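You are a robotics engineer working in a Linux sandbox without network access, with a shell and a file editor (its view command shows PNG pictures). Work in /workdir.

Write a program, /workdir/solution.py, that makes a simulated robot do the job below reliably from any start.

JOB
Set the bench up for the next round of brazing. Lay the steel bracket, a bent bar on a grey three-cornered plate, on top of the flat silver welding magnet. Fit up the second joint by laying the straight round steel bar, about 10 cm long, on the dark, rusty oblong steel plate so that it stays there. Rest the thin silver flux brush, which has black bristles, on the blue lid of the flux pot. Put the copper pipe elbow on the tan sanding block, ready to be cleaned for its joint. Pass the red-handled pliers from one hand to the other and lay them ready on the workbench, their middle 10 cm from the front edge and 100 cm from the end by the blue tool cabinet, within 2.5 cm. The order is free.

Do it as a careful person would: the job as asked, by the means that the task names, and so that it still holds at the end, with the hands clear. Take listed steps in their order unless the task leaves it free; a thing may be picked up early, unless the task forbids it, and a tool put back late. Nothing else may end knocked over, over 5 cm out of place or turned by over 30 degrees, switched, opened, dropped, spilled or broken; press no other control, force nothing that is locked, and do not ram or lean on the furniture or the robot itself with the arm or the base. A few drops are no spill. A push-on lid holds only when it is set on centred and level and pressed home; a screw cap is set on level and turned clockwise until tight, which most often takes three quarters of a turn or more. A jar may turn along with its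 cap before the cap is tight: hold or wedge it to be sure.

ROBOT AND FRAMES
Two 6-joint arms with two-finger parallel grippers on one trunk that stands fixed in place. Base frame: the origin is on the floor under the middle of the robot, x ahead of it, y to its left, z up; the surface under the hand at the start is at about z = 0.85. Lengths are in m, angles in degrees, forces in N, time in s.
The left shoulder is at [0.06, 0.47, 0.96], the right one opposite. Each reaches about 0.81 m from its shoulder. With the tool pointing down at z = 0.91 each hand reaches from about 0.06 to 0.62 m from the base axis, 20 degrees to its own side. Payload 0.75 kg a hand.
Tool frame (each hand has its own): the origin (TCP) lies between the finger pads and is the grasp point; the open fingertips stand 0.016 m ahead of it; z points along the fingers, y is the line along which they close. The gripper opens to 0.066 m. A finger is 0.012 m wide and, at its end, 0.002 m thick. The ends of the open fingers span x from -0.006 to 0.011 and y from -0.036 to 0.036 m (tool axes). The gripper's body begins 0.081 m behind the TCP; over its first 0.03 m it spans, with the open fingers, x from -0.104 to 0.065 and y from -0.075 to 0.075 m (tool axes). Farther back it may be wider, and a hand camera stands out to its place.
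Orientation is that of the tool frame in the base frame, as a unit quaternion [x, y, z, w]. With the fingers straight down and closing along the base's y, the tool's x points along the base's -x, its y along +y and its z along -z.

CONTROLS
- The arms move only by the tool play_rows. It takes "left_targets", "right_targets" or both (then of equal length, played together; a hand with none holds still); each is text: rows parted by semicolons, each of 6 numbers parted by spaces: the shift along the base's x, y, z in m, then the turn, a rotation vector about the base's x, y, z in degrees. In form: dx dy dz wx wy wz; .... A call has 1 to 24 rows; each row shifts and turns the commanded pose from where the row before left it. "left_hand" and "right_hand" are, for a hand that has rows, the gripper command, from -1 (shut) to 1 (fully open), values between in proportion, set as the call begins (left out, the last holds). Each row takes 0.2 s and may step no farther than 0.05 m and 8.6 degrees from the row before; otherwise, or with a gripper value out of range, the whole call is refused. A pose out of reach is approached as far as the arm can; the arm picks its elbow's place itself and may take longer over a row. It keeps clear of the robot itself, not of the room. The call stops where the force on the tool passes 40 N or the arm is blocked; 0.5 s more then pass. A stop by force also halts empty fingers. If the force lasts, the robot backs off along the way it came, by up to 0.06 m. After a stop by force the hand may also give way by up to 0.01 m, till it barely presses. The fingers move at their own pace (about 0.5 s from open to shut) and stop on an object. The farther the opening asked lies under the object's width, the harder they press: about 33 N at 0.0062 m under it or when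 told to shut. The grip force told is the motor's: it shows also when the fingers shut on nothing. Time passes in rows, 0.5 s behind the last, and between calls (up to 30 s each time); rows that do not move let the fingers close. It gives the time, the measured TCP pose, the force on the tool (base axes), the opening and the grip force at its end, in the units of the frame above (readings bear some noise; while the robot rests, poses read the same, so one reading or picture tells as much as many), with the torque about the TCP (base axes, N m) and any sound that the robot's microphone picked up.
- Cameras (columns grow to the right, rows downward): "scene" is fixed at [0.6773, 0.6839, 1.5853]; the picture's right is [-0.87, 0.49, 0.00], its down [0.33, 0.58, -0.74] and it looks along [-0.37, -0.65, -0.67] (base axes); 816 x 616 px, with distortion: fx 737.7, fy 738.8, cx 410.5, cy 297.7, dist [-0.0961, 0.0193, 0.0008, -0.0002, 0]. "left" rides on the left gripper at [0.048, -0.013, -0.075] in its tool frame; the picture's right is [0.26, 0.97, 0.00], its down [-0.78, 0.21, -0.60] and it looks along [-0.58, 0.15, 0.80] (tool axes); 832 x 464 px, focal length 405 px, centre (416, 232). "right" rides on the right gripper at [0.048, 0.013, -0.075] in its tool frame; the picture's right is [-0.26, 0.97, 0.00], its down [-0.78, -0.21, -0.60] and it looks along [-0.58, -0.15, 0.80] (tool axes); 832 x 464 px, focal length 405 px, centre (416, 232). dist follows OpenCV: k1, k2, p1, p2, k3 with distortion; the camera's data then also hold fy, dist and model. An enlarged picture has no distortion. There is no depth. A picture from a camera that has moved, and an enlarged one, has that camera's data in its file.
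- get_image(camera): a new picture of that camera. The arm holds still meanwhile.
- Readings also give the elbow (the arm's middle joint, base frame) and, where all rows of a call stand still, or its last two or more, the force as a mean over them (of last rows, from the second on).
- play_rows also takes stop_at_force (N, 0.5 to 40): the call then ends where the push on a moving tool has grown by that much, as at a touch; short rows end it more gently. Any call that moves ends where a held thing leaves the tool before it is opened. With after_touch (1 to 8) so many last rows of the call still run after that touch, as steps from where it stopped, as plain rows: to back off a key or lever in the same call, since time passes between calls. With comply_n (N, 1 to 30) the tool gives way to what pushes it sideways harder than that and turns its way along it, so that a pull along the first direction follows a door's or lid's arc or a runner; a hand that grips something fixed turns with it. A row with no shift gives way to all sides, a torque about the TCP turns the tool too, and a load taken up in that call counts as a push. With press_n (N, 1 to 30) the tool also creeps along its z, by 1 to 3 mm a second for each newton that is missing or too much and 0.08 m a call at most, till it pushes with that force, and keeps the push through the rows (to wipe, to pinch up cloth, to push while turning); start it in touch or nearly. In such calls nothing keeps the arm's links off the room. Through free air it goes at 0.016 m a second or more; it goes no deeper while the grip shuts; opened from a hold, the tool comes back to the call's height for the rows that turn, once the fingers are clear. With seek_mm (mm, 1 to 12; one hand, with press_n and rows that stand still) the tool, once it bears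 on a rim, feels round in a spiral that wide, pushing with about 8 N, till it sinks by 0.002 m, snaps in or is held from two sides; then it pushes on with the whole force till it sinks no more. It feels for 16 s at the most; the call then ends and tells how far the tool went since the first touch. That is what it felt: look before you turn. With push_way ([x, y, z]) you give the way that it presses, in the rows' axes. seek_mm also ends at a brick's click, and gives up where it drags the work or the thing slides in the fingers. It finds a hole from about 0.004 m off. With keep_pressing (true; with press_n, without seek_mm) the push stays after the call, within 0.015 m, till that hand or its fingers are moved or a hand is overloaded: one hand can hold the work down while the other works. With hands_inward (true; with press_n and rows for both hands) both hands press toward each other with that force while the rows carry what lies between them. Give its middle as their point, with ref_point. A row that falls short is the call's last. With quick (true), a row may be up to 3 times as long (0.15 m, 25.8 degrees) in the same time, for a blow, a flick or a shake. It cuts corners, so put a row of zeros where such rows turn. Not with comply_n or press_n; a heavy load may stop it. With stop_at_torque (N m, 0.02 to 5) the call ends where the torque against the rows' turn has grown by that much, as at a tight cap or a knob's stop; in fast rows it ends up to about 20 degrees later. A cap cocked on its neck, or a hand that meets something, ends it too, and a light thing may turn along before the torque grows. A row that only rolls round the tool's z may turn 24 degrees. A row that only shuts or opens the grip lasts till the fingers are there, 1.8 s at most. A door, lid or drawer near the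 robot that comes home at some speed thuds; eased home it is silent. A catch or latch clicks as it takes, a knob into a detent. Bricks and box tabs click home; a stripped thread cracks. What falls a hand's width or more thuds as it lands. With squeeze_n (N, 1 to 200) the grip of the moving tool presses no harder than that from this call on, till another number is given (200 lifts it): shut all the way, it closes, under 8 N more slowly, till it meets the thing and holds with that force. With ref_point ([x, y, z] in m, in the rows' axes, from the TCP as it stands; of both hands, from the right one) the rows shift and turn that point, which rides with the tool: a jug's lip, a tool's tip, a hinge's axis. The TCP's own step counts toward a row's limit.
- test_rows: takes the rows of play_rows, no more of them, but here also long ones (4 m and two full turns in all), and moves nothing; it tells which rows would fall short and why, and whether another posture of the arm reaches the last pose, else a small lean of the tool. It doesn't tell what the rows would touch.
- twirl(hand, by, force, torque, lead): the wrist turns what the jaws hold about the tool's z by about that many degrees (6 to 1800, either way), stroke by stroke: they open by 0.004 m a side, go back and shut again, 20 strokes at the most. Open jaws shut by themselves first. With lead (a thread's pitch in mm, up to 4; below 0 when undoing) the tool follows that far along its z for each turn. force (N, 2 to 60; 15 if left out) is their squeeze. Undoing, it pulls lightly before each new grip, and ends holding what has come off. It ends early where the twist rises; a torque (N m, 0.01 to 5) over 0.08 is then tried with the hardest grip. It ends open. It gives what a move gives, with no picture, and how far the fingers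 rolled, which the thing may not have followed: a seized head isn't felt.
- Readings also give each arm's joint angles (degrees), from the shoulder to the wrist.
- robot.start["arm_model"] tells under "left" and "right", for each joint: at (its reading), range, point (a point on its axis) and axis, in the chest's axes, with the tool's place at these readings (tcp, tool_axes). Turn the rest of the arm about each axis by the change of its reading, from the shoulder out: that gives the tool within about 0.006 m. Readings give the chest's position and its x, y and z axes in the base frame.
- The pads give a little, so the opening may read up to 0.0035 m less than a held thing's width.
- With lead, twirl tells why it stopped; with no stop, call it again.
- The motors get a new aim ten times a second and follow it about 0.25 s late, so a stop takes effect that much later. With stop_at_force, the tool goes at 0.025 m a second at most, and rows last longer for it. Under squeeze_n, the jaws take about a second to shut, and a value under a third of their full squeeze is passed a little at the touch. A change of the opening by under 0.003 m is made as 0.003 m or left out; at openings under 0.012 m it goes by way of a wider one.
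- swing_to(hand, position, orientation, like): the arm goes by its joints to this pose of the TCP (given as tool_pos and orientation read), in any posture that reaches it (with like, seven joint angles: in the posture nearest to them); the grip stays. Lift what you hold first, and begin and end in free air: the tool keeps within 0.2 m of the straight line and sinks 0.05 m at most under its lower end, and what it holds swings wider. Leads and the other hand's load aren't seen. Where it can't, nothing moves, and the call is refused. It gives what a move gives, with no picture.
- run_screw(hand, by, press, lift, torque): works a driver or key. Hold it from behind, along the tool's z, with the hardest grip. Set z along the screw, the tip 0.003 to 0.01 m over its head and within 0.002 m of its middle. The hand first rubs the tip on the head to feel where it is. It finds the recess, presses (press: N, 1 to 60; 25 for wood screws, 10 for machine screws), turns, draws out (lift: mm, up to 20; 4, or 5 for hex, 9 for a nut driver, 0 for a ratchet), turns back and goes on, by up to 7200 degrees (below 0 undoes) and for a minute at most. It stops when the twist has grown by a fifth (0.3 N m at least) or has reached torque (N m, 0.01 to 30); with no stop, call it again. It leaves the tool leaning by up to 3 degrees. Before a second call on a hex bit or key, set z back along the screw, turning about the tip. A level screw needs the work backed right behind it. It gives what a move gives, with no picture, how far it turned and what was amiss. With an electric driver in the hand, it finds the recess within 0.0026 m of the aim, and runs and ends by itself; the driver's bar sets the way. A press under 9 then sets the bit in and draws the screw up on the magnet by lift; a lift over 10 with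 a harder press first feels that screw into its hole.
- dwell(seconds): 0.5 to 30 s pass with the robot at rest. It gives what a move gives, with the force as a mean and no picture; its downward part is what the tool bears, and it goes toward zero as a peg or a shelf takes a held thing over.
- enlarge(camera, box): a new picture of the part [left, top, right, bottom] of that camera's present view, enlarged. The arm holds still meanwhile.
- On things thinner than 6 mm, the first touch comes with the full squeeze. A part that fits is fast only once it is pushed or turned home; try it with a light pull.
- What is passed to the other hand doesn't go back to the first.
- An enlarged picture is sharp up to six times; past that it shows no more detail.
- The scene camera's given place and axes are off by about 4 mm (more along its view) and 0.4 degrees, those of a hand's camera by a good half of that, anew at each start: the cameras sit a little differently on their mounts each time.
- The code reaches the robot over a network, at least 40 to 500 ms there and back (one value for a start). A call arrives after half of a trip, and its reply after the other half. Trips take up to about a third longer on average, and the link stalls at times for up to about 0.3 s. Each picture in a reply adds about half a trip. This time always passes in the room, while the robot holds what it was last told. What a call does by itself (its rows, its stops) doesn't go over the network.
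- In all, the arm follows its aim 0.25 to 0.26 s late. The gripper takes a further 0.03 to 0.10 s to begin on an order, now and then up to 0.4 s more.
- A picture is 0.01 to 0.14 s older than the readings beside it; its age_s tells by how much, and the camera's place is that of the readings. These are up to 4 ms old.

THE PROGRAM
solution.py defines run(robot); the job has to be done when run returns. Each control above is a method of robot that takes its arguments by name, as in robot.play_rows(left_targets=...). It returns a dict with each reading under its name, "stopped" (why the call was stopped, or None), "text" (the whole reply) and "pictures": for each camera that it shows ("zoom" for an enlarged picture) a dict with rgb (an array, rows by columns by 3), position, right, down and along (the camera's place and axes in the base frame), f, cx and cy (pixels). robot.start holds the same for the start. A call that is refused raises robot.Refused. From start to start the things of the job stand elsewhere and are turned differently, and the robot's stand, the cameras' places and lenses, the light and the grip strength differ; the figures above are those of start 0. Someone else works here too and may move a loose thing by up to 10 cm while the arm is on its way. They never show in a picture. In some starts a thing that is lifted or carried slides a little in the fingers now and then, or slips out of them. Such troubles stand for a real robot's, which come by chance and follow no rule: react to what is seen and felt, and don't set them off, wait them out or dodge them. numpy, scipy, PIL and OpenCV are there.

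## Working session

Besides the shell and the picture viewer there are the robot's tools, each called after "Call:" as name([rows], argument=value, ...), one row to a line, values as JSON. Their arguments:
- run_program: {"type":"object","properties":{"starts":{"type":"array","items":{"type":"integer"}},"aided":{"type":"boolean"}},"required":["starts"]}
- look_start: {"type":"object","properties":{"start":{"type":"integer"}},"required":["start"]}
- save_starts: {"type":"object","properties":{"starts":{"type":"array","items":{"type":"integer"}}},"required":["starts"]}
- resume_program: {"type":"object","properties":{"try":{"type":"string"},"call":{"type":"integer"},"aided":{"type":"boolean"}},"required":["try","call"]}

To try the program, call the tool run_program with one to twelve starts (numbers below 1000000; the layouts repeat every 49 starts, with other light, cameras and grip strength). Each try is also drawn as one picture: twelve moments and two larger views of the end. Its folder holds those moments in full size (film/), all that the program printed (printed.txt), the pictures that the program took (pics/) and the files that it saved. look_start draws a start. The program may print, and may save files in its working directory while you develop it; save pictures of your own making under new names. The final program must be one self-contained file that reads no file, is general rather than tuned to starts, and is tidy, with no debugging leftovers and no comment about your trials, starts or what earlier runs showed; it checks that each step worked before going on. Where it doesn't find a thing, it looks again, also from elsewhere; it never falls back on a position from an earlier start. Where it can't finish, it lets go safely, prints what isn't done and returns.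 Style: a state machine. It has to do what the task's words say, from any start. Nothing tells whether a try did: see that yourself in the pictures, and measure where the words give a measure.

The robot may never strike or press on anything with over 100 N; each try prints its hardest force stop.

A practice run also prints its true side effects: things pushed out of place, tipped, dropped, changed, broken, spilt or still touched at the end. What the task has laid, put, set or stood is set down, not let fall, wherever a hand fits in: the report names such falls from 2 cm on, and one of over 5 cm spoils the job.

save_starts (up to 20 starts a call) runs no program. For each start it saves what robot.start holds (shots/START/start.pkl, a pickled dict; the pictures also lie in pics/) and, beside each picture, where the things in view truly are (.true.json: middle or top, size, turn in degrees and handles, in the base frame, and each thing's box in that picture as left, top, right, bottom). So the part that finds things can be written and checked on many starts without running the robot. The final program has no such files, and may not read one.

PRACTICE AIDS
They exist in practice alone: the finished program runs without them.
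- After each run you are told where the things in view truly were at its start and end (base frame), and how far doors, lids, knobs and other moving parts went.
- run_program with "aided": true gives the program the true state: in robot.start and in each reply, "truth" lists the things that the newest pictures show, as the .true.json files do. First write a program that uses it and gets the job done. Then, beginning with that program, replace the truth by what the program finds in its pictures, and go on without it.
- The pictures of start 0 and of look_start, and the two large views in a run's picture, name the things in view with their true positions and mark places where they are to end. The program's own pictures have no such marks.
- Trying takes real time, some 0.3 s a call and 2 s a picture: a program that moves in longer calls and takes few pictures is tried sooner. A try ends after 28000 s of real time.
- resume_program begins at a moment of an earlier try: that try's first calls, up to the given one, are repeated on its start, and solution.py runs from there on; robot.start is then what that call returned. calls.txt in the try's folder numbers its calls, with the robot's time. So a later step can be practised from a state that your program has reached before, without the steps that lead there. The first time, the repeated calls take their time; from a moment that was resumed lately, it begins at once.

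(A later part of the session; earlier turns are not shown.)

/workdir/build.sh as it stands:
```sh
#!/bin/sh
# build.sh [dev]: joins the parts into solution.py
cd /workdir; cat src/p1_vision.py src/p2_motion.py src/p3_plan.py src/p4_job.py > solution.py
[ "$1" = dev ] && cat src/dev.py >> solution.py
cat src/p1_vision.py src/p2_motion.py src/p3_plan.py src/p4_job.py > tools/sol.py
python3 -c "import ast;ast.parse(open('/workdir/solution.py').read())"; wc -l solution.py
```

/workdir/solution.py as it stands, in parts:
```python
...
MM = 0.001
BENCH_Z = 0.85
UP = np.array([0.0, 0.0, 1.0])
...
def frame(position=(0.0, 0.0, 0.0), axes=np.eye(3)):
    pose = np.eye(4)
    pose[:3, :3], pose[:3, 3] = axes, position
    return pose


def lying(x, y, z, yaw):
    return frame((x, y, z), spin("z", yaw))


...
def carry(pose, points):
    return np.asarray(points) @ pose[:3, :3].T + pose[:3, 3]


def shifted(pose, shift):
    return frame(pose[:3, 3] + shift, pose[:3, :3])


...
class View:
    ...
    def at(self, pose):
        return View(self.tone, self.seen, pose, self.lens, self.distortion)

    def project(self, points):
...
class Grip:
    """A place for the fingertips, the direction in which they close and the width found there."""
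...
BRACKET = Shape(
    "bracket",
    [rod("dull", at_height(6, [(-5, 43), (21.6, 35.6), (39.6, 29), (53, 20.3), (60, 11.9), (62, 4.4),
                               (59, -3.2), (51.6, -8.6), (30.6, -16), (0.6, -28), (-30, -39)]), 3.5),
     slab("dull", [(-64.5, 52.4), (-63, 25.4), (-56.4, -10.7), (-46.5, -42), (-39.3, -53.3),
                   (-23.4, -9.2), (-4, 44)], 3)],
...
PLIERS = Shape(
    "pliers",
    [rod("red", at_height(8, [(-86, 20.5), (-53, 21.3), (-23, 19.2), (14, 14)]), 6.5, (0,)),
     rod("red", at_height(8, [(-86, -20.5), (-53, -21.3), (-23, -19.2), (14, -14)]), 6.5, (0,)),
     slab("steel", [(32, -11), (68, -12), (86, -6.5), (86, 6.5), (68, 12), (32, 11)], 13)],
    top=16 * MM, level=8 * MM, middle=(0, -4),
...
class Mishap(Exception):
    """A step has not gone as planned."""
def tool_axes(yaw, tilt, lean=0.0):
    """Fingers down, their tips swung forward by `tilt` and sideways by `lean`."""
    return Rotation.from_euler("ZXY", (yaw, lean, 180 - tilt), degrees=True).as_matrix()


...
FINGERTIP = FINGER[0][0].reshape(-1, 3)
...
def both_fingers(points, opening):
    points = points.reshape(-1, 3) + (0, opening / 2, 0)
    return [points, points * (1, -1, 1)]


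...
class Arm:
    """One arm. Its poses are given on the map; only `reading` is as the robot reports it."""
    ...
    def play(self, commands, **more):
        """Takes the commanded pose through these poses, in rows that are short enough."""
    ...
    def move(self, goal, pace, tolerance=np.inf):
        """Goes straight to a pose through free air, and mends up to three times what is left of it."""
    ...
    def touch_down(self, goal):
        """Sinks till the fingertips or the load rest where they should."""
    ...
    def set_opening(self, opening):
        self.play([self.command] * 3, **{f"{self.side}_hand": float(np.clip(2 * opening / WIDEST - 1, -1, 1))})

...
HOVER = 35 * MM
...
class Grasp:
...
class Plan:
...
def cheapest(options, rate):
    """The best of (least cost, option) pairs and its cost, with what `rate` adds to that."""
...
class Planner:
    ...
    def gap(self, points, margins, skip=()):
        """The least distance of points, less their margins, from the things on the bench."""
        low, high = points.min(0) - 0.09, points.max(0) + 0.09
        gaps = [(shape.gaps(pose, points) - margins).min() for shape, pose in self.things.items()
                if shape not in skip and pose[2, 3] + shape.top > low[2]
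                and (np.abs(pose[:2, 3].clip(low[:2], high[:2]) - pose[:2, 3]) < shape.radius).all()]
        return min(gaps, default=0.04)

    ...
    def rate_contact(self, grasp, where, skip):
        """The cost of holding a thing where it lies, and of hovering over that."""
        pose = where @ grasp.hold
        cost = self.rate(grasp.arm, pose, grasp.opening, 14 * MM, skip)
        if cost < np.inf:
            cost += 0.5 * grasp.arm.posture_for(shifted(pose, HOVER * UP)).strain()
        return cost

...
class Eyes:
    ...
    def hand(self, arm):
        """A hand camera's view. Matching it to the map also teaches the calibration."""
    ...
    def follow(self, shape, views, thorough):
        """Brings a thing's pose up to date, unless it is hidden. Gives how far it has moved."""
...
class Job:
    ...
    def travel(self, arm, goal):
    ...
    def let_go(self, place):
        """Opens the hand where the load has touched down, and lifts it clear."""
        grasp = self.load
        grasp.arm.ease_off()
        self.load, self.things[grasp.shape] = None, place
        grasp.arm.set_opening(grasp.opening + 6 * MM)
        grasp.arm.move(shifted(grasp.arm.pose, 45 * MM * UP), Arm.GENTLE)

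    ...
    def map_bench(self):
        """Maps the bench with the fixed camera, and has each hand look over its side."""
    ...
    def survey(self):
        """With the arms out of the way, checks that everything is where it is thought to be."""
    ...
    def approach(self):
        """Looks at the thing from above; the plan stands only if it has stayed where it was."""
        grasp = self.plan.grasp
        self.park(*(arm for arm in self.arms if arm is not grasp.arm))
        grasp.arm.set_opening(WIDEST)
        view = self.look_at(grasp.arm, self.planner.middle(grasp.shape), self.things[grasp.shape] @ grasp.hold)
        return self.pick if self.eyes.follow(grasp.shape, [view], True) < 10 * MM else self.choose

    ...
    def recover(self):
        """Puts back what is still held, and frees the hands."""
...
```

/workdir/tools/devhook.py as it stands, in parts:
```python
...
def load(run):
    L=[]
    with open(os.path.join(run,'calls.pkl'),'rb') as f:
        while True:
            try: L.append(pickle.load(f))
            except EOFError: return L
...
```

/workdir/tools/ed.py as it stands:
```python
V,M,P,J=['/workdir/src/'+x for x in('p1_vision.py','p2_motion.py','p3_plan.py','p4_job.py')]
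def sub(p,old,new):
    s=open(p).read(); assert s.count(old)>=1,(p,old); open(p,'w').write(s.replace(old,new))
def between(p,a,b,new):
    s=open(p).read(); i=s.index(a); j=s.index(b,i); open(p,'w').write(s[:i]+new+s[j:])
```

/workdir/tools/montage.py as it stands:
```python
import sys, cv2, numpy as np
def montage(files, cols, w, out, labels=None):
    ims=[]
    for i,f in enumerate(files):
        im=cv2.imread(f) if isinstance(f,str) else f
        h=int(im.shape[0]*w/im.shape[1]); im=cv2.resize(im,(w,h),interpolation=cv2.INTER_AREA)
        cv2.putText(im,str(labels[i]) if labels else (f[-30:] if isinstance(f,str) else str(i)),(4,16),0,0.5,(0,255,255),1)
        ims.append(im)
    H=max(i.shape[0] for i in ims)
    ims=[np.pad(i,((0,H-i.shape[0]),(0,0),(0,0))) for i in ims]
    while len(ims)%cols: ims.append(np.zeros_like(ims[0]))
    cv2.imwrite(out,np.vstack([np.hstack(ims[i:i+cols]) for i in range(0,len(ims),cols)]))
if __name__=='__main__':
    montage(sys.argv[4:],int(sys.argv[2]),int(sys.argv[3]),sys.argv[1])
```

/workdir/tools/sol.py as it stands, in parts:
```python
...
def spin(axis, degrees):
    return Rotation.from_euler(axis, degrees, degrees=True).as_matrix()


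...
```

```bash
cd /workdir && cat > src/exp_grips.py <<'E'


# ---- dev hook ----
import sys as _sys
_sys.path.insert(0, '/workdir/tools')
import devhook as _devhook
B, P = BRACKET, PLIERS
TESTS = [(B, (8, 39.5), 75, 7, 24, 0), (B, (-10, 43), 81, 7, 26, 0), (B, (20, 36), 72, 7, 24, 0), (B, (-33, 42), 88, 15, 36, 0), (B, (8, 39.5), 75, 7, 24, 42), (B, (-54, 45), 90, 7, 26, 0), (B, (-12, -32), 109, 7, 24, 0),
         (P, (0, 0), 90, 48, 66, 0), (P, (-42, 0), 90, 54, 66, 42), (P, (-34, 0), 90, 54, 66, 42), (P, (-34, 0), 90, 54, 66, -34), (P, (-25, 0), 90, 52, 66, 42), (P, (-12, 0), 90, 50, 66, 42),
         (P, (6, 0), 90, 46, 66, 42), (P, (14, 0), 90, 42, 66, 42), (P, (10, 0), 90, 44, 66, -34), (P, (40, 0), 90, 22, 50, 42), (P, (48, 0), 90, 22, 50, -12), (P, (48, 0), 90, 22, 50, 42)]
def _exp(robot):
    job = Job(robot); job.map_bench()
    def tilt(sh):
        t = [t for t in robot.enlarge(camera='scene', box=[int(v) for v in np.r_[c - (60, 45), c + (60, 45)]])['truth'] if sh.name in t['name'] and 'centre' in t]
        t = t or [t for t in robot.get_image(camera=arm.side)['truth'] if sh.name in t['name'] and 'centre' in t]
        return t[0]['tilt'] if t else -1
    def grasps(shape, grip, tl):
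        for arm, flip in itertools.product(job.arms, (-90, 90)):
            axes = tool_axes(grip.closing + flip, tl, 0)
            if shape is P and tl and axes[0, 2] * grip.point[0] > 0: continue
            height = -(np.concatenate(both_fingers(FINGERTIP, grip.width * MM)) @ axes[2]).min()
            pad = np.r_[np.multiply(grip.point, MM), shape.level]
            yield Grasp(arm, shape, grip, grip.opening * MM, frame(pad + axes[:, 2] * (height - pad[2]) / axes[2, 2], axes), 0)
    for sh, *grip, tl in TESTS:
        grip = Grip(*grip); out = []
        try:
            sh.grips = [grip]
            for _ in range(3):
                g, cost = cheapest([(0, g) for g in grasps(sh, grip, tl)], lambda g: job.planner.rate_contact(g, job.things[sh], (sh,)))
                if g is None: raise Mishap('no grasp')
                job.plan = Plan(g, job.things[sh], 0)
                if job.approach() == job.pick: break
            arm = g.arm
            arm.set_opening(g.opening)
            job.travel(arm, shifted(job.things[sh] @ g.hold, HOVER * UP))
            job.eyes.follow(sh, [job.eyes.hand(arm)], False)
            where = job.things[sh]; c = job.eyes.wide.project(where[:3, 3] + .03 * UP)
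            arm.touch_down(where @ g.hold); arm.set_opening(0); w = arm.width; at = arm.pose; h = at[2, 3] - (where @ g.hold)[2, 3]
            arm.move(shifted(at, 0.028 * UP), Arm.GENTLE); out = [tilt(sh)]
            if sh is P and grip.point[0] == 0:
                where = lying(0.32, -0.17, BENCH_Z, -90); job.load = g; job.things.pop(sh); job.travel(arm, shifted(where @ g.hold, 0.028 * UP)); c = job.eyes.wide.project(where[:3, 3])
            for f in (17, 14.5, 12, 10, 8):
                if out[-1] > out[0] + 3 or out[-1] > 8: break
                arm.play([arm.command] * 6, squeeze_n=f, **{arm.side + '_hand': -1}); out.append(tilt(sh)); force = arm.readings[arm.side + '_grasp_force']
            arm.play([arm.command] * 2, squeeze_n=200, **{arm.side + '_hand': -1})
            print(sh.name, grip.point, tl, 'h %.1f w %.1f %.1f' % (h * 1e3, w * 1e3, arm.width * 1e3), out, force)
            job.load = g; arm.touch_down(where @ g.hold); job.let_go(where)
        except Mishap as m:
            print(sh.name, grip.point, tl, 'MISHAP', str(m)[:70], out); job.load = None
            arm.play([arm.command] * 2, squeeze_n=200); job.recover(); job.survey()
def run(robot):
    _devhook.run(globals(), _exp, robot)
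E
./build.sh; cat src/exp_grips.py >> solution.py
```

```text
1688 solution.py
```

Call:
run_program(starts=[5], aided=true)

```text
start 5: the program ran to its end; ended at 533 s after 430 calls; force stops 0; side effects: none; picture: runs/014_start5/film.png
truly, at the start (base frame, m): brazed steel bracket middle [0.266, -0.101, 0.855], turned -123.0 degrees; welding magnet top top [0.44, -0.088, 0.871], turned -120.0 degrees; round steel bar middle [0.376, 0.179, 0.853], turned -22.0 degrees; rusty steel plate middle [0.432, 0.319, 0.851], turned 86.0 degrees; flux brush middle [0.255, 0.057, 0.854], turned -34.0 degrees; flux pot lid middle [0.38, 0.072, 0.893], turned -90.0 degrees; copper elbow middle [0.522, 0.215, 0.862], turned -52.0 degrees; sanding block middle [0.492, 0.046, 0.865], turned -165.0 degrees; pliers middle [0.455, -0.313, 0.858], turned 0.0 degrees; workbench top top [0.6, -0.1, 0.85], turned -90.0 degrees; flux pot middle [0.38, 0.072, 0.873], turned -90.0 degrees; welding magnet middle [0.444, -0.091, 0.861], turned -90.0 degrees; short bar offcut middle [0.595, 0.137, 0.853], turned -28.0 degrees; steel strip middle [0.617, 0.262, 0.915], turned -96.0 degrees; steel strip middle [0.615, 0.357, 0.915], turned -85.0 degrees; fire brick middle [0.64, 0.312, 0.882], turned -86.0 degrees
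truly, at the end (base frame, m): brazed steel bracket middle [0.251, -0.102, 0.855], turned -119.0 degrees; welding magnet top top [0.44, -0.088, 0.871], turned -120.0 degrees; round steel bar middle [0.376, 0.179, 0.853], turned -22.0 degrees; rusty steel plate middle [0.432, 0.319, 0.851], turned 86.0 degrees; flux brush middle [0.255, 0.057, 0.854], turned -34.0 degrees; flux pot lid middle [0.38, 0.072, 0.893], turned -90.0 degrees; copper elbow middle [0.522, 0.215, 0.862], turned -52.0 degrees; sanding block middle [0.492, 0.046, 0.865], turned -165.0 degrees; pliers middle [0.318, -0.142, 0.861], turned -77.0 degrees; workbench top top [0.6, -0.1, 0.85], turned -90.0 degrees; welding magnet middle [0.444, -0.091, 0.861], turned -90.0 degrees; flux pot middle [0.38, 0.072, 0.873], turned -90.0 degrees; short bar offcut middle [0.595, 0.137, 0.853], turned -28.0 degrees
truly, parts that move: gas knob turns from 0 (shut) to 180 (open) degrees: 0 at the start, 0 to 0 on the way, 0 at the end
bracket (8, 39.5) 0 h 2.3 w 5.6 5.6 [1, 1, 15] 13.0
bracket (-10, 43) 0 h 3.6 w 5.6 5.6 [1, 0, 16] 12.8
bracket (20, 36) 0 MISHAP the right arm stopped: stopped in row 7 (right hand): the held thing l []
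bracket (-33, 42) 0 MISHAP the right arm stopped: stopped in row 1 (right hand): the held thing l [3, 3, 16]
bracket (8, 39.5) 42 MISHAP no grasp []
bracket (-54, 45) 0 h 3.8 w 5.6 5.6 [3, 2, 2, 2, 4, 16] 8.5
bracket (-12, -32) 0 h 1.9 w 5.6 5.6 [18] 8.5
pliers (0, 0) 0 h 2.5 w 48.4 48.4 [0, 2, 2, 2, 2, 2] 7.9
pliers (-42, 0) 42 MISHAP no grasp []
pliers (-34, 0) 42 MISHAP no grasp []
pliers (-34, 0) -34 MISHAP no grasp []
pliers (-25, 0) 42 MISHAP no grasp []
pliers (-12, 0) 42 MISHAP no grasp []
pliers (6, 0) 42 h 0.7 w 48.0 48.0 [7, 7, 7, 7, 7, 7] 8.1
pliers (14, 0) 42 h 0.5 w 47.1 46.8 [7, 7, 18] 12.3
pliers (10, 0) -34 h 2.6 w 47.4 47.4 [7, 7, 7, 7, 7, 11] 8.2
pliers (40, 0) 42 h 0.1 w 30.1 23.6 [31] 8.2
pliers (48, 0) -12 h 2.1 w 23.2 22.9 [10] 8.2
pliers (48, 0) 42 h -0.1 w 23.2 22.9 [11] 8.2
```

```bash
cd /workdir && grep -v "reg doubt\|learn\|again\|search\|==" runs/014_start5/log.txt | cut -c1-110 | sed -n 3,34p
```

```text
21|  follow bracket moved 1.4 (264.4 -103.5 0.0 y-124)
24|  follow bracket moved 3.3 (263.9 -104.0 0.0 y-122)
29|  touch r off 0.6 -0.1 2.4 / 0.0 0.2 -0.2 F [3.2, 5.6, 15.1] calls 5
30|  grip r 0 -> 5.6 20.0
42|  touch r off 0.9 0.1 3.0 / -0.2 -0.0 0.1 F [2.9, 1.7, 13.9] calls 5
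49|  follow bracket moved 4.4 (262.7 -105.4 0.0 y-120)
52|  follow bracket moved 1.1 (263.1 -105.8 0.0 y-120)
58|  touch r off -0.8 0.8 3.5 / 0.5 0.3 -0.6 F [0.9, 1.2, 13.7] calls 6
59|  grip r 0 -> 5.6 20.3
70|  touch r off 1.4 0.5 4.2 / 0.1 -0.4 0.3 F [3.7, 3.9, 13.4] calls 4
77|  follow bracket moved 3.5 (264.4 -105.5 0.0 y-118)
80|  follow bracket moved 1.0 (263.9 -106.0 0.0 y-118)
86|  touch r off 1.2 -0.9 2.1 / 0.0 -0.2 0.3 F [-2.5, -2.5, 15.2] calls 6
87|  grip r 0 -> 5.6 19.9
88| !! MISHAP the right arm stopped: stopped in row 7 (right hand): the held thing left the tool; the commande
98|  follow bracket moved 5.4 (265.1 -108.4 0.0 y-120)
102|  follow bracket moved 0.8 (265.1 -108.0 0.0 y-120)
107|  touch r off 0.5 -0.2 3.7 / 0.0 -0.2 -0.3 F [4.4, 7.1, 16.3] calls 5
108|  grip r 0 -> 15.2 20.1
115| !! MISHAP the right arm stopped: stopped in row 1 (right hand): the held thing left the tool; the command
121| !! MISHAP no grasp
128|  follow bracket moved 4.9 (267.8 -105.7 0.0 y-119)
132|  follow bracket moved 0.0 (267.8 -105.7 0.0 y-119)
137|  touch r off -0.1 4.1 3.6 / 0.8 -0.1 -0.1 F [9.9, 12.4, 14.2] calls 5
138|  grip r 0 -> 5.6 19.9
155|  touch r off -0.3 0.8 5.6 / 0.5 0.2 0.1 F [4.0, 3.6, 11.8] calls 4
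163|  follow bracket moved 14.0 (264.5 -100.7 0.0 y-125)
166|  follow bracket moved 0.8 (264.0 -100.5 0.0 y-125)
169|  follow bracket moved 1.9 (262.9 -101.0 0.0 y-125)
174|  touch r off 0.3 0.1 2.0 / -0.1 -0.2 0.2 F [4.4, 6.3, 15.5] calls 5
175|  grip r 0 -> 5.6 20.2
183|  touch r off 0.1 0.3 2.1 / 0.5 -0.2 -0.3 F [3.0, 2.7, 13.0] calls 5
```

```bash
cd /workdir && python3 tools/calls.py runs/014_start5 86 89 | cut -c1-200; python3 - <<'E'
import sys; sys.path.insert(0,'tools')
from devhook import load
import glob
L=load('runs/014_start5'); print(L[88][2]['text'][:900])
# all slips in all runs: time since the grip closed, height
for run in sorted(glob.glob('runs/01*')):
    try: L=load(run)
    except Exception: continue
    t0={}
    for i,(n,k,r) in enumerate(L[1:],1):
        if not isinstance(r,dict): continue
        for h in ('left','right'):
            if k.get(h+'_hand')==-1 and 'squeeze_n' not in k: t0[h]=(r['time'],r[h+'_tool_pos'][2],r[h+'_width'])
        if r.get('stopped') and 'left the tool' in r['stopped']:
            h='left' if '(left' in r['stopped'] else 'right'
            print(run,i,h,'dt %.1f dz %.0f w0 %.1f'%(r['time']-t0[h][0],(r[h+'_tool_pos'][2]-t0[h][1])*1e3,t0[h][2]*1e3),k.get('squeeze_n'))
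E
```

```text
86 r n1 ask 0 -0 -2 got 0.0 0.1 0.0 z16.5 lag -1 1 -3 ql 0.1 0.2 0.4 0.3 -0.9 0.1 F -2 -2 15 sp 0.415/0.413 w23.2 
87 r n3 ask 0 0 0 got 0.2 0.2 0.2 z16.7 lag -1 1 -3 ql 0.1 0.2 0.4 0.3 -0.8 0.0 F -2 -4 15 sp 0.415/0.413 w5.6 
88 r n7 ask 3 5 51 got -0.7 0.3 27.9 z44.6 lag 0 0 0 ql 0.0 0.0 0.0 0.0 0.0 0.0 F -3 -4 -2 sp 0.426/0.426 w0.0 stopped in row 7 (right hand): the held thing left the tool; the commanded pose is now th
89 r n2 ask 0 0 0 got 0.0 0.0 0.1 z44.7 lag 0 0 -0 ql 0.0 0.0 0.0 0.0 -0.0 -0.0 F -2 -4 -2 sp 0.426/0.426 w0.0 
time: 128.8
left_tool_pos: [0.1296, 0.2641, 1.0449]
left_orientation: [0.554, 0.832, 0.018, -0.005]
left_contact_force: [1.3, -1.5, 0.2]
left_moment: [-0.03, 0.0, 0.03]
left_width: 0.066
left_grasp_force: 0.0
left_joint angles: [72.4, -25.7, 0.0, 118.0, -1.2, 89.5, 5.1]
left_elbow: [0.0372, 0.5431, 1.256]
right_tool_pos: [0.2882, -0.1333, 0.8946]
right_orientation: [-0.384, 0.923, 0.017, -0.003]
right_contact_force: [-2.7, -3.7, -2.3]
right_moment: [0.31, -0.15, -0.06]
right_width: 0.0
right_grasp_force: 15.7
right_joint angles: [54.9, 15.6, 0.0, 101.9, 2.2, 61.8, 8.7]
right_elbow: [0.1389, -0.3568, 1.233]
right joints allow a turn about the tool's z of: [160.0, -180.0]
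chest position: [-0.0, 0.0001, 0.9599]
chest axes: [[1.0, 0.0, 0.0], [0.0, 1.0, 0.0], [0.0, 0.0, 1.0]]
stopped in row 7 (right hand): the held thing left the tool; the commanded pose is now the measured one
runs/010_start1 173 right dt 4.0 dz 70 w0 22.4 None
runs/011_start5 98 right dt 20.6 dz 8 w0 5.6 None
runs/011_start5 129 right dt 6.4 dz 80 w0 5.6 None
runs/011_start5 162 left dt 7.8 dz 55 w0 5.6 None
runs/011_start5 437 right dt 4.2 dz 69 w0 22.9 None
runs/011_start7 306 right dt 4.8 dz 74 w0 22.6 None
runs/012_start5 33 right dt 2.3 dz 18 w0 27.6 None
runs/012_start5 66 right dt 4.3 dz 44 w0 27.0 None
runs/012_start5 87 right dt 2.4 dz 17 w0 26.7 None
runs/013_start5 73 right dt 4.5 dz 42 w0 13.9 None
runs/013_start5 138 right dt 2.0 dz 9 w0 12.7 None
runs/013_start5 167 right dt 9.1 dz 5 w0 5.9 None
runs/014_start5 88 right dt 2.5 dz 28 w0 5.6 None
runs/014_start5 115 right dt 7.5 dz 29 w0 15.2 200
```

```bash
cd /workdir && python3 - <<'E'
import sys,re; sys.path.insert(0,'tools')
from ed import *
p='/workdir/src/exp_grips.py'
between(p,"TESTS = ","def _exp",'''TESTS = [(B, (-54, 45), 90, 7, 26, 0), (B, (-54, 45), 90, 7, 26, 24), (B, (-54, 45), 90, 7, 26, -24), (B, (-54, 45), 90, 7, 26, 42), (B, (-10, 43), 81, 7, 26, 0), (B, (-10, 43), 81, 7, 26, 34), (B, (3, 41), 77, 7, 24, 0), (B, (3, 41), 77, 7, 24, 42),
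         (P, (0, 0), 90, 48, 66, 0), (P, (-50, 0), 90, 54, 66, 42), (P, (-42, 0), 90, 54, 66, 49), (P, (-34, 0), 90, 54, 66, 49), (P, (-34, 0), 90, 54, 66, -34), (P, (-25, 0), 90, 52, 66, 42), (P, (-15, 0), 90, 50, 66, 42),
         (P, (10, 0), 90, 46, 66, 49), (P, (14, 0), 90, 46, 66, -34)]
''')
sub(p,"where = lying(0.32, -0.17, BENCH_Z, -90); job.load","where = max((lying(x, y, BENCH_Z, -90) for x in np.arange(.26, .36, .02) for y in np.arange(-.12, .13, .02)), key=lambda w: job.planner.gap(carry(w, P.balls[:, :3]), .03, (P,))); job.load")
sub(p,"(17, 14.5, 12, 10, 8)","(21, 19, 17, 15.5, 14, 12, 10)")
sub(p,"arm.play([arm.command] * 2, squeeze_n=200, **{arm.side + '_hand': -1})","arm.play([arm.command] * 2, squeeze_n=200)")
sub(p,"out = [tilt(sh)]","out = [tilt(sh)]; force = 0")
E
./build.sh; cat src/exp_grips.py >> solution.py
```

```text
1688 solution.py
```

Call:
run_program(starts=[4], aided=true)

```text
start 4: the program ran to its end; ended at 705 s after 610 calls; force stops 0; side effects: pliers went back to the first hand; picture: runs/015_start4/film.png
truly, at the start (base frame, m): brazed steel bracket middle [0.278, -0.228, 0.855], turned 27.0 degrees; welding magnet top top [0.44, -0.208, 0.871], turned -120.0 degrees; round steel bar middle [0.275, 0.127, 0.853], turned -110.0 degrees; rusty steel plate middle [0.419, 0.123, 0.851], turned 96.0 degrees; flux brush middle [0.242, -0.029, 0.854], turned -105.0 degrees; flux pot lid middle [0.38, -0.048, 0.893], turned -90.0 degrees; copper elbow middle [0.387, 0.023, 0.862], turned 91.0 degrees; sanding block middle [0.495, -0.043, 0.865], turned -111.0 degrees; pliers middle [0.458, -0.35, 0.858], turned 0.0 degrees; workbench top top [0.6, -0.1, 0.85], turned -90.0 degrees; flux pot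 middle [0.38, -0.048, 0.873], turned -90.0 degrees; welding magnet middle [0.444, -0.211, 0.861], turned -90.0 degrees; short bar offcut middle [0.595, 0.017, 0.853], turned -28.0 degrees; steel strip middle [0.617, 0.142, 0.915], turned -96.0 degrees; steel strip middle [0.615, 0.237, 0.915], turned -85.0 degrees; fire brick middle [0.64, 0.192, 0.882], turned -86.0 degrees
truly, at the end (base frame, m): brazed steel bracket middle [0.272, -0.219, 0.855], turned -5.0 degrees; welding magnet top top [0.44, -0.208, 0.871], turned -120.0 degrees; round steel bar middle [0.275, 0.127, 0.853], turned -110.0 degrees; rusty steel plate middle [0.419, 0.123, 0.851], turned 96.0 degrees; flux brush middle [0.242, -0.029, 0.854], turned -105.0 degrees; flux pot lid middle [0.396, -0.046, 0.893], turned -88.0 degrees; copper elbow middle [0.387, 0.023, 0.862], turned 91.0 degrees; sanding block middle [0.495, -0.043, 0.865], turned -111.0 degrees; pliers middle [0.292, -0.077, 0.858], turned -89.0 degrees; workbench top top [0.6, -0.1, 0.85], turned -90.0 degrees; flux pot middle [0.396, -0.046, 0.873], turned -88.0 degrees; welding magnet middle [0.444, -0.211, 0.861], turned -90.0 degrees; short bar offcut middle [0.595, 0.017, 0.853], turned -28.0 degrees; fire brick middle [0.64, 0.192, 0.882], turned -86.0 degrees
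bracket (-54, 45) 0 h 1.3 w 5.8 5.4 [2, 2, 2, 14] 14.9
bracket (-54, 45) 24 h 1.8 w 5.4 5.4 [11] 0
bracket (-54, 45) -24 h 0.2 w 5.4 5.4 [13] 0
bracket (-54, 45) 42 h -2.0 w 0.0 0.0 [0, 0, 0, 0, 0, 0, 0, 0] 17.1
bracket (-10, 43) 0 h 7.9 w 0.0 0.0 [0, 0, 0, 0, 0, 0, 0, 0] 16.5
bracket (-10, 43) 34 h 2.7 w 5.8 5.8 [16] 0
bracket (3, 41) 0 h 1.6 w 6.1 5.8 [2, 2, 2, 16] 15.0
bracket (3, 41) 42 h 2.4 w 5.4 5.4 [15] 0
pliers (0, 0) 0 h -0.1 w 49.0 49.0 [1, 0, 1, 1, 1, 1, 1, 1] 10.0
pliers (-50, 0) 42 h 2.2 w 54.4 54.4 [0, 0, 0, 12] 15.2
pliers (-42, 0) 49 h 2.2 w 53.6 53.6 [12] 0
pliers (-34, 0) 49 MISHAP no grasp []
pliers (-34, 0) -34 h -1.5 w 53.6 53.6 [1, 1, 1, 1, 1, 1, 16] 11.8
pliers (-25, 0) 42 h 1.6 w 52.9 52.9 [0, 0, 0, 15] 14.5
pliers (-15, 0) 42 h 1.6 w 50.0 50.0 [1, 1, 1, 1, 1, 1, 1, 1] 10.6
pliers (10, 0) 49 h 1.2 w 47.2 47.2 [1, 1, 1, 20] 14.8
pliers (14, 0) -34 h -1.2 w 47.2 47.2 [1, 1, 1, 8] 14.8
```

```bash
cd /workdir && grep -v "reg doubt\|learn\|search\|==" runs/015_start4/log.txt | cut -c1-110 | sed -n 3,75p | grep -v "^[0-9]*|   again" ; ls runs/015_start4/fit | head -24 | tr '\n' ' '
```

```text
19|  follow bracket moved 2.0 (282.3 -236.4 0.0 y27)
22|  follow bracket moved 3.1 (281.2 -235.3 0.0 y26)
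29|  touch r off -0.3 -0.1 1.2 / 0.3 -0.2 -0.2 F [-0.9, -0.9, 19.1] calls 7
30|  grip r 0 -> 5.8 24.2
44|  touch r off 0.7 0.2 3.4 / 0.1 -0.1 0.1 F [-0.1, 1.8, 14.9] calls 5
52|  follow bracket moved 12.8 (279.9 -238.7 0.0 y20)
55|  follow bracket moved 2.3 (280.7 -238.9 0.0 y21)
58|  follow bracket moved 3.8 (280.4 -238.3 0.0 y19)
64|  touch r off 1.5 1.0 1.7 / 0.5 -0.5 -0.0 F [-2.8, 3.8, 16.0] calls 6
65|  grip r 0 -> 5.4 23.9
73|  touch r off -0.2 0.7 2.6 / 0.6 -0.3 0.4 F [-1.5, 2.9, 15.8] calls 5
83|  follow bracket moved 23.2 (270.5 -242.8 0.0 y10)
86|  follow bracket moved 0.2 (270.6 -242.7 0.0 y10)
89|  follow bracket moved 1.8 (270.2 -242.1 0.0 y10)
96|  touch r off 1.1 0.5 -0.2 / -0.1 0.2 -0.3 F [8.0, 4.6, 14.0] calls 7
97|  grip r 0 -> 5.4 23.7
106|  touch r off 1.0 0.1 0.4 / 0.1 -0.6 -0.0 F [5.2, 3.2, 14.1] calls 6
113|  follow bracket moved 19.2 (262.8 -241.9 0.0 y2)
116|  follow bracket moved 2.7 (262.4 -241.2 0.0 y1)
119|  follow bracket moved 1.3 (262.3 -240.1 0.0 y1)
126|  touch r off 1.0 -0.2 1.5 / 0.1 -0.5 -0.3 F [-3.3, 1.2, 14.6] calls 7
127|  grip r 0 -> 0.0 15.9
154|  touch r off 0.9 1.6 -3.7 / 0.6 -0.5 0.1 F [-0.4, 9.0, 10.3] calls 10
163|  follow bracket moved 14.8 (274.6 -238.9 0.0 y-1)
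166|  follow bracket moved 0.2 (274.9 -238.9 0.0 y-1)
169|  follow bracket moved 4.1 (274.0 -238.0 0.0 y-3)
173|  touch r off -1.4 2.2 5.4 / 0.2 0.3 -0.4 F [5.0, 1.6, 13.0] calls 4
174|  grip r 0 -> 0.0 16.5
195|  touch r off -0.9 1.9 7.5 / 0.3 0.3 -0.2 F [-0.3, 1.9, 15.7] calls 4
204|  follow bracket moved 6.1 (274.2 -232.7 0.0 y-3)
207|  follow bracket moved 3.5 (274.6 -232.7 0.0 y-5)
213|  touch r off 0.7 0.7 2.4 / 0.1 -0.4 0.3 F [-3.8, -0.8, 13.6] calls 6
214|  grip r 0 -> 5.8 23.8
222|  touch r off 0.4 -0.2 3.5 / 0.1 -0.3 0.0 F [-2.2, 1.3, 12.1] calls 5
232|  follow bracket moved 3.4 (272.6 -231.5 0.0 y-5)
235|  follow bracket moved 0.5 (272.8 -231.5 0.0 y-5)
240|  touch r off 0.9 -0.5 1.4 / -0.2 -0.3 0.1 F [1.7, 1.5, 12.6] calls 5
241|  grip r 0 -> 6.1 23.7
255|  touch r off 2.6 0.4 2.2 / 0.0 -0.3 -0.2 F [2.8, 4.7, 14.1] calls 5
263|  follow bracket moved 8.4 (277.2 -229.7 0.0 y-2)
266|  follow bracket moved 3.7 (275.2 -228.9 0.0 y-1)
019_001_bracket.jpg 022_002_bracket.jpg 052_003_bracket.jpg 055_004_bracket.jpg 058_005_bracket.jpg 083_006_bracket.jpg 086_007_bracket.jpg 089_008_bracket.jpg 113_009_bracket.jpg 116_010_bracket.jpg 119_011_bracket.jpg 163_012_bracket.jpg 166_013_bracket.jpg 169_014_bracket.jpg 204_015_bracket.jpg 207_016_bracket.jpg 232_017_bracket.jpg 235_018_bracket.jpg 263_019_bracket.jpg 266_020_bracket.jpg 290_021_pliers.jpg 293_022_pliers.jpg 339_023_pliers.jpg 342_024_pliers.jpg 
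```

```bash
cd /workdir && python3 tools/montage.py /tmp/m.png 3 600 runs/015_start4/fit/{022,058,119,169,207,266}*; python3 - <<'E'
import sys; sys.path.insert(0,'tools')
from devhook import load
L=load('runs/015_start4')
for n in (19,22,52,55,58,83,86,89,113,116,119,163,166,169,204,207,232,235,263,266):
    print(n,[(t['centre'],t['yaw'],t['tilt']) for t in L[n][2].get('truth',[]) if 'bracket' in t['name']],end='; ')
E
```

```text
19 [([0.278, -0.228, 0.855], 27.0, 0)]; 22 [([0.278, -0.228, 0.855], 27.0, 0)]; 52 [([0.277, -0.231, 0.855], 20.0, 0)]; 55 [([0.277, -0.231, 0.855], 20.0, 0)]; 58 [([0.277, -0.231, 0.855], 20.0, 0)]; 83 [([0.266, -0.234, 0.855], 10.0, 0)]; 86 [([0.266, -0.234, 0.855], 10.0, 0)]; 89 [([0.266, -0.234, 0.855], 10.0, 0)]; 113 [([0.259, -0.234, 0.855], 1.0, 0)]; 116 [([0.259, -0.234, 0.855], 1.0, 0)]; 119 [([0.259, -0.234, 0.855], 1.0, 0)]; 163 [([0.271, -0.231, 0.855], -2.0, 0)]; 166 [([0.271, -0.231, 0.855], -2.0, 0)]; 169 [([0.271, -0.231, 0.855], -2.0, 0)]; 204 [([0.271, -0.224, 0.855], -4.0, 0)]; 207 [([0.271, -0.224, 0.855], -4.0, 0)]; 232 [([0.268, -0.223, 0.855], -6.0, 0)]; 235 [([0.268, -0.223, 0.855], -6.0, 0)]; 263 [([0.273, -0.222, 0.855], -4.0, 0)]; 266 [([0.273, -0.222, 0.855], -4.0, 0)]; 
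```

View /tmp/m.png

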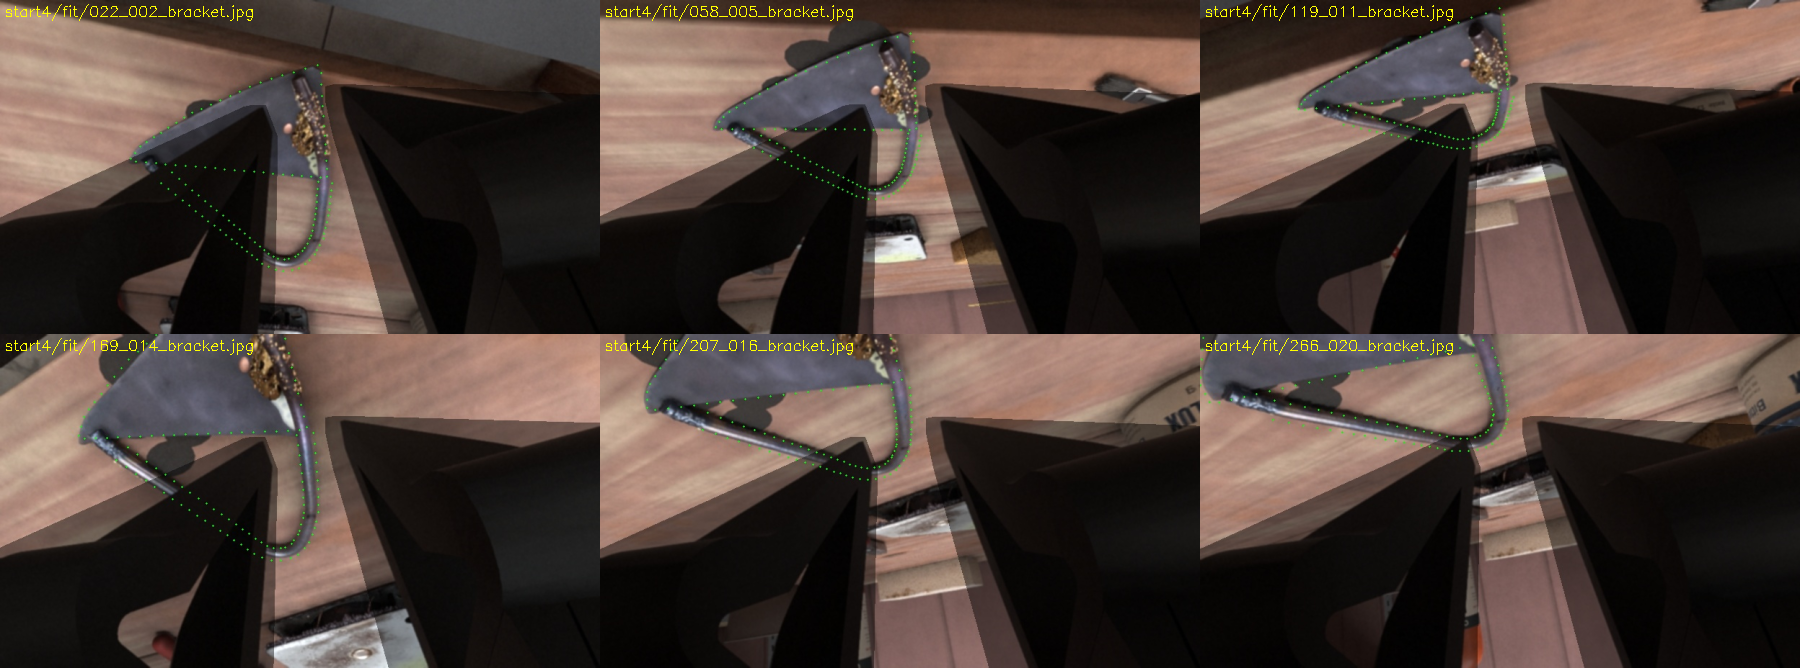

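```bash
cd /workdir && python3 - <<'E'
import sys; sys.path.insert(0,'tools')
from devhook import load
from sol import *
for run in ('runs/015_start4','runs/014_start5','runs/013_start5'):
    L=load(run); R=dict(L[0][2]); ref=None
    for i,(n,k,r) in enumerate(L[1:],1):
        if not isinstance(r,dict): continue
        R.update(r)
        if n=='enlarge' and 'truth' in r:
            T=[t for t in r['truth'] if 'bracket' in t['name']]
            if not T or R['right_width']>.02 or R['right_width']<.003: continue
            t=T[0]; tool=np.array(R['right_tool_pos']); ax=Rotation.from_quat(R['right_orientation']).as_matrix()
            rel=(np.array(t['centre'])-tool)*1e3
            if ref is None or i-ref[0]>18 or t['tilt']>6 and not ref[2]:
                z=spin('z',-t['yaw'])@ax[:,2]
                print(run[5:],i,'F%.0f'%R['right_grasp_force'],'fingers x %.2f'%z[0],'cam x %.1f'%(spin('z',-t['yaw'])@ax[:,0])[0],'tilt',t['tilt'],'rel',(spin('z',-t['yaw'])@rel).round(0),'span %.0f'%((t['foot_top_z'][1]-t['foot_top_z'][0])*1e3-12),'roll-only span %.0f pitch-only %.0f'%(107*np.sin(np.radians(t['tilt'])),129*np.sin(np.radians(t['tilt']))))
                ref=(i,rel,t['tilt']>6)
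E
```

```text
015_start4 32 F24 fingers x -0.01 cam x -1.0 tilt 2 rel [ 51. -32. -12.] span 4 roll-only span 4 pitch-only 5
015_start4 38 F15 fingers x -0.01 cam x -1.0 tilt 14 rel [ 49. -31. -32.] span 38 roll-only span 26 pitch-only 31
015_start4 67 F24 fingers x 0.44 cam x -0.9 tilt 11 rel [ 43. -37. -30.] span 26 roll-only span 20 pitch-only 25
015_start4 99 F24 fingers x -0.41 cam x -0.9 tilt 13 rel [ 41. -34. -31.] span 38 roll-only span 24 pitch-only 29
015_start4 216 F24 fingers x 0.61 cam x -0.8 tilt 16 rel [  1. -42. -34.] span 35 roll-only span 29 pitch-only 36
015_start4 243 F25 fingers x 0.02 cam x -1.0 tilt 2 rel [-10. -33. -13.] span 4 roll-only span 4 pitch-only 5
015_start4 249 F15 fingers x 0.02 cam x -1.0 tilt 16 rel [-10. -31. -23.] span 37 roll-only span 29 pitch-only 36
015_start4 275 F24 fingers x 0.71 cam x -0.7 tilt 15 rel [ -3. -43. -34.] span 31 roll-only span 28 pitch-only 33
014_start5 32 F20 fingers x -0.02 cam x 1.0 tilt 1 rel [ -2. -36. -13.] span 4 roll-only span 2 pitch-only 2
014_start5 36 F13 fingers x -0.03 cam x 1.0 tilt 15 rel [ -1. -35. -23.] span 37 roll-only span 28 pitch-only 33
014_start5 61 F20 fingers x -0.03 cam x 1.0 tilt 1 rel [ 14. -40. -13.] span 2 roll-only span 2 pitch-only 2
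014_start5 65 F13 fingers x -0.03 cam x 1.0 tilt 16 rel [ 14. -38. -25.] span 34 roll-only span 29 pitch-only 36
014_start5 110 F20 fingers x -0.03 cam x 1.0 tilt 3 rel [ 36. -38. -12.] span 9 roll-only span 6 pitch-only 7
014_start5 114 F11 fingers x -0.03 cam x 1.0 tilt 16 rel [ 34. -39. -34.] span 41 roll-only span 29 pitch-only 36
014_start5 140 F20 fingers x -0.03 cam x 1.0 tilt 3 rel [ 61. -41. -12.] span 8 roll-only span 6 pitch-only 7
014_start5 150 F8 fingers x -0.04 cam x 1.0 tilt 16 rel [ 60. -38. -33.] span 35 roll-only span 29 pitch-only 36
014_start5 177 F20 fingers x -0.00 cam x 0.9 tilt 18 rel [ 15.  36. -21.] span 35 roll-only span 33 pitch-only 40
013_start5 32 F20 fingers x -0.04 cam x 1.0 tilt 3 rel [ 34. -38. -12.] span 9 roll-only span 6 pitch-only 7
013_start5 70 F20 fingers x -0.03 cam x 1.0 tilt 2 rel [ 26. -37. -12.] span 6 roll-only span 4 pitch-only 5
013_start5 72 F20 fingers x -0.03 cam x 1.0 tilt 11 rel [ 24. -38. -21.] span 28 roll-only span 20 pitch-only 25
013_start5 101 F20 fingers x -0.02 cam x 1.0 tilt 0 rel [ 14. -41. -13.] span 0 roll-only span 0 pitch-only 0
013_start5 137 F20 fingers x -0.05 cam x 1.0 tilt 3 rel [ 36. -44. -16.] span 9 roll-only span 6 pitch-only 7
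013_start5 159 F20 fingers x -0.07 cam x 1.0 tilt 2 rel [ 23. -49. -15.] span 6 roll-only span 4 pitch-only 5
013_start5 161 F20 fingers x -0.04 cam x 1.0 tilt 11 rel [ 23. -48. -26.] span 27 roll-only span 20 pitch-only 25
013_start5 190 F20 fingers x -0.02 cam x 1.0 tilt 4 rel [ 57. -41. -12.] span 10 roll-only span 7 pitch-only 9
013_start5 231 F20 fingers x -0.54 cam x 0.8 tilt 0 rel [-17. -34. -12.] span 0 roll-only span 0 pitch-only 0
013_start5 269 F20 fingers x -0.02 cam x 1.0 tilt 0 rel [ -5. -36. -12.] span 0 roll-only span 0 pitch-only 0
```

```bash
cd /workdir && grep -v "reg doubt\|learn\|again\|search" runs/011_start7/log.txt | cut -c1-140 | sed -n 3,42p;  grep -n -B7 "did not meet" runs/011_start7/log.txt | cut -c1-150
```

```text
17| front 0.21
17| == choose t=38 cpu=27
17| plan bracket 1.7 r g0 t0 l0 o24 > None (441.6 -67.5 21.0 y-100)
17| == approach t=38 cpu=28
21|  follow bracket moved 0.4 (314.6 -148.1 0.0 y-82)
21| == pick t=57 cpu=29
24|  follow bracket moved 1.5 (314.4 -148.9 0.0 y-82)
30|  touch r off 0.0 -0.9 -0.4 / 0.1 -0.5 -0.1 F [0.7, 5.6, 17.4] calls 6
31| !! MISHAP the right arm stopped: stopped in row 1 (right hand): the force on the tool passed its limit at 40 N (the readings are from af
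31| == recover t=72 cpu=29
33| == survey t=77 cpu=29
39| == choose t=81 cpu=30
39| plan bracket 1.8 r g0 t0 l0 o24 > None (441.6 -67.5 21.0 y-100)
39| == approach t=81 cpu=31
43|  follow bracket moved 2.1 (314.4 -147.4 0.0 y-82)
43| == pick t=92 cpu=32
46|  follow bracket moved 2.3 (313.6 -146.4 0.0 y-82)
52|  touch r off 2.3 -1.4 -0.4 / -0.3 -0.1 -0.6 F [3.9, 4.0, 20.0] calls 6
53| !! MISHAP the right arm stopped: stopped in row 1 (right hand): the force on the tool passed its limit at 40 N (the readings are from af
53| == recover t=107 cpu=32
55| == survey t=111 cpu=32
61| == choose t=117 cpu=32
61| plan bracket 1.8 r g0 t0 l0 o24 > None (441.6 -67.5 21.0 y-100)
61| == approach t=117 cpu=33
65|  follow bracket moved 3.5 (311.0 -148.4 0.0 y-82)
65| == pick t=128 cpu=34
68|  follow bracket moved 1.4 (310.5 -148.4 0.0 y-82)
74|  touch r off -0.3 -0.2 -0.6 / 0.2 -0.3 0.3 F [-0.5, 1.9, 15.8] calls 6
75| !! MISHAP the right arm stopped: stopped in row 1 (right hand): the force on the tool passed its limit at 40 N (the readings are from af
75| == recover t=142 cpu=34
77| == survey t=147 cpu=34
83| == choose t=153 cpu=35
83| plan bracket 1.8 r g0 t0 l0 o24 > None (441.6 -67.5 21.0 y-100)
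83| == approach t=153 cpu=35
87|  follow bracket moved 1.5 (305.9 -150.7 0.0 y-81)
87| == pick t=163 cpu=36
90|  follow bracket moved 0.1 (305.9 -150.7 0.0 y-81)
96|  touch r off 0.5 0.3 -0.3 / -0.1 -0.2 0.1 F [2.1, 6.1, 17.5] calls 6
97| !! MISHAP the right arm stopped: stopped in row 1 (right hand): the force on the tool passed its limit at 40 N (the readings are from af
97| == recover t=178 cpu=36
361-344|  inhand pliers c0.62 s0.98 0.1 -8.0 -3.1 / 0.0 5.7 -0.0
362-347|  grip l 0 -> 54.2 32.5
363-350| == deliver t=612 cpu=77
364-352|  reg doubt 0.6 h 76 area 42 share 0.58 sd 3.3 3.9 2.1
365-352|  learn l True moved 0.2 0.2 0.3 / 0.2 -0.0 -0.1  left -0.1 -0.1 0.9
366-353|  inhand pliers c0.59 s1.41 0.4 2.1 0.6 / -0.0 -1.1 -0.0
367-353| == set_down t=613 cpu=78
368:356| !! MISHAP the left hand did not meet the surface where it should
```

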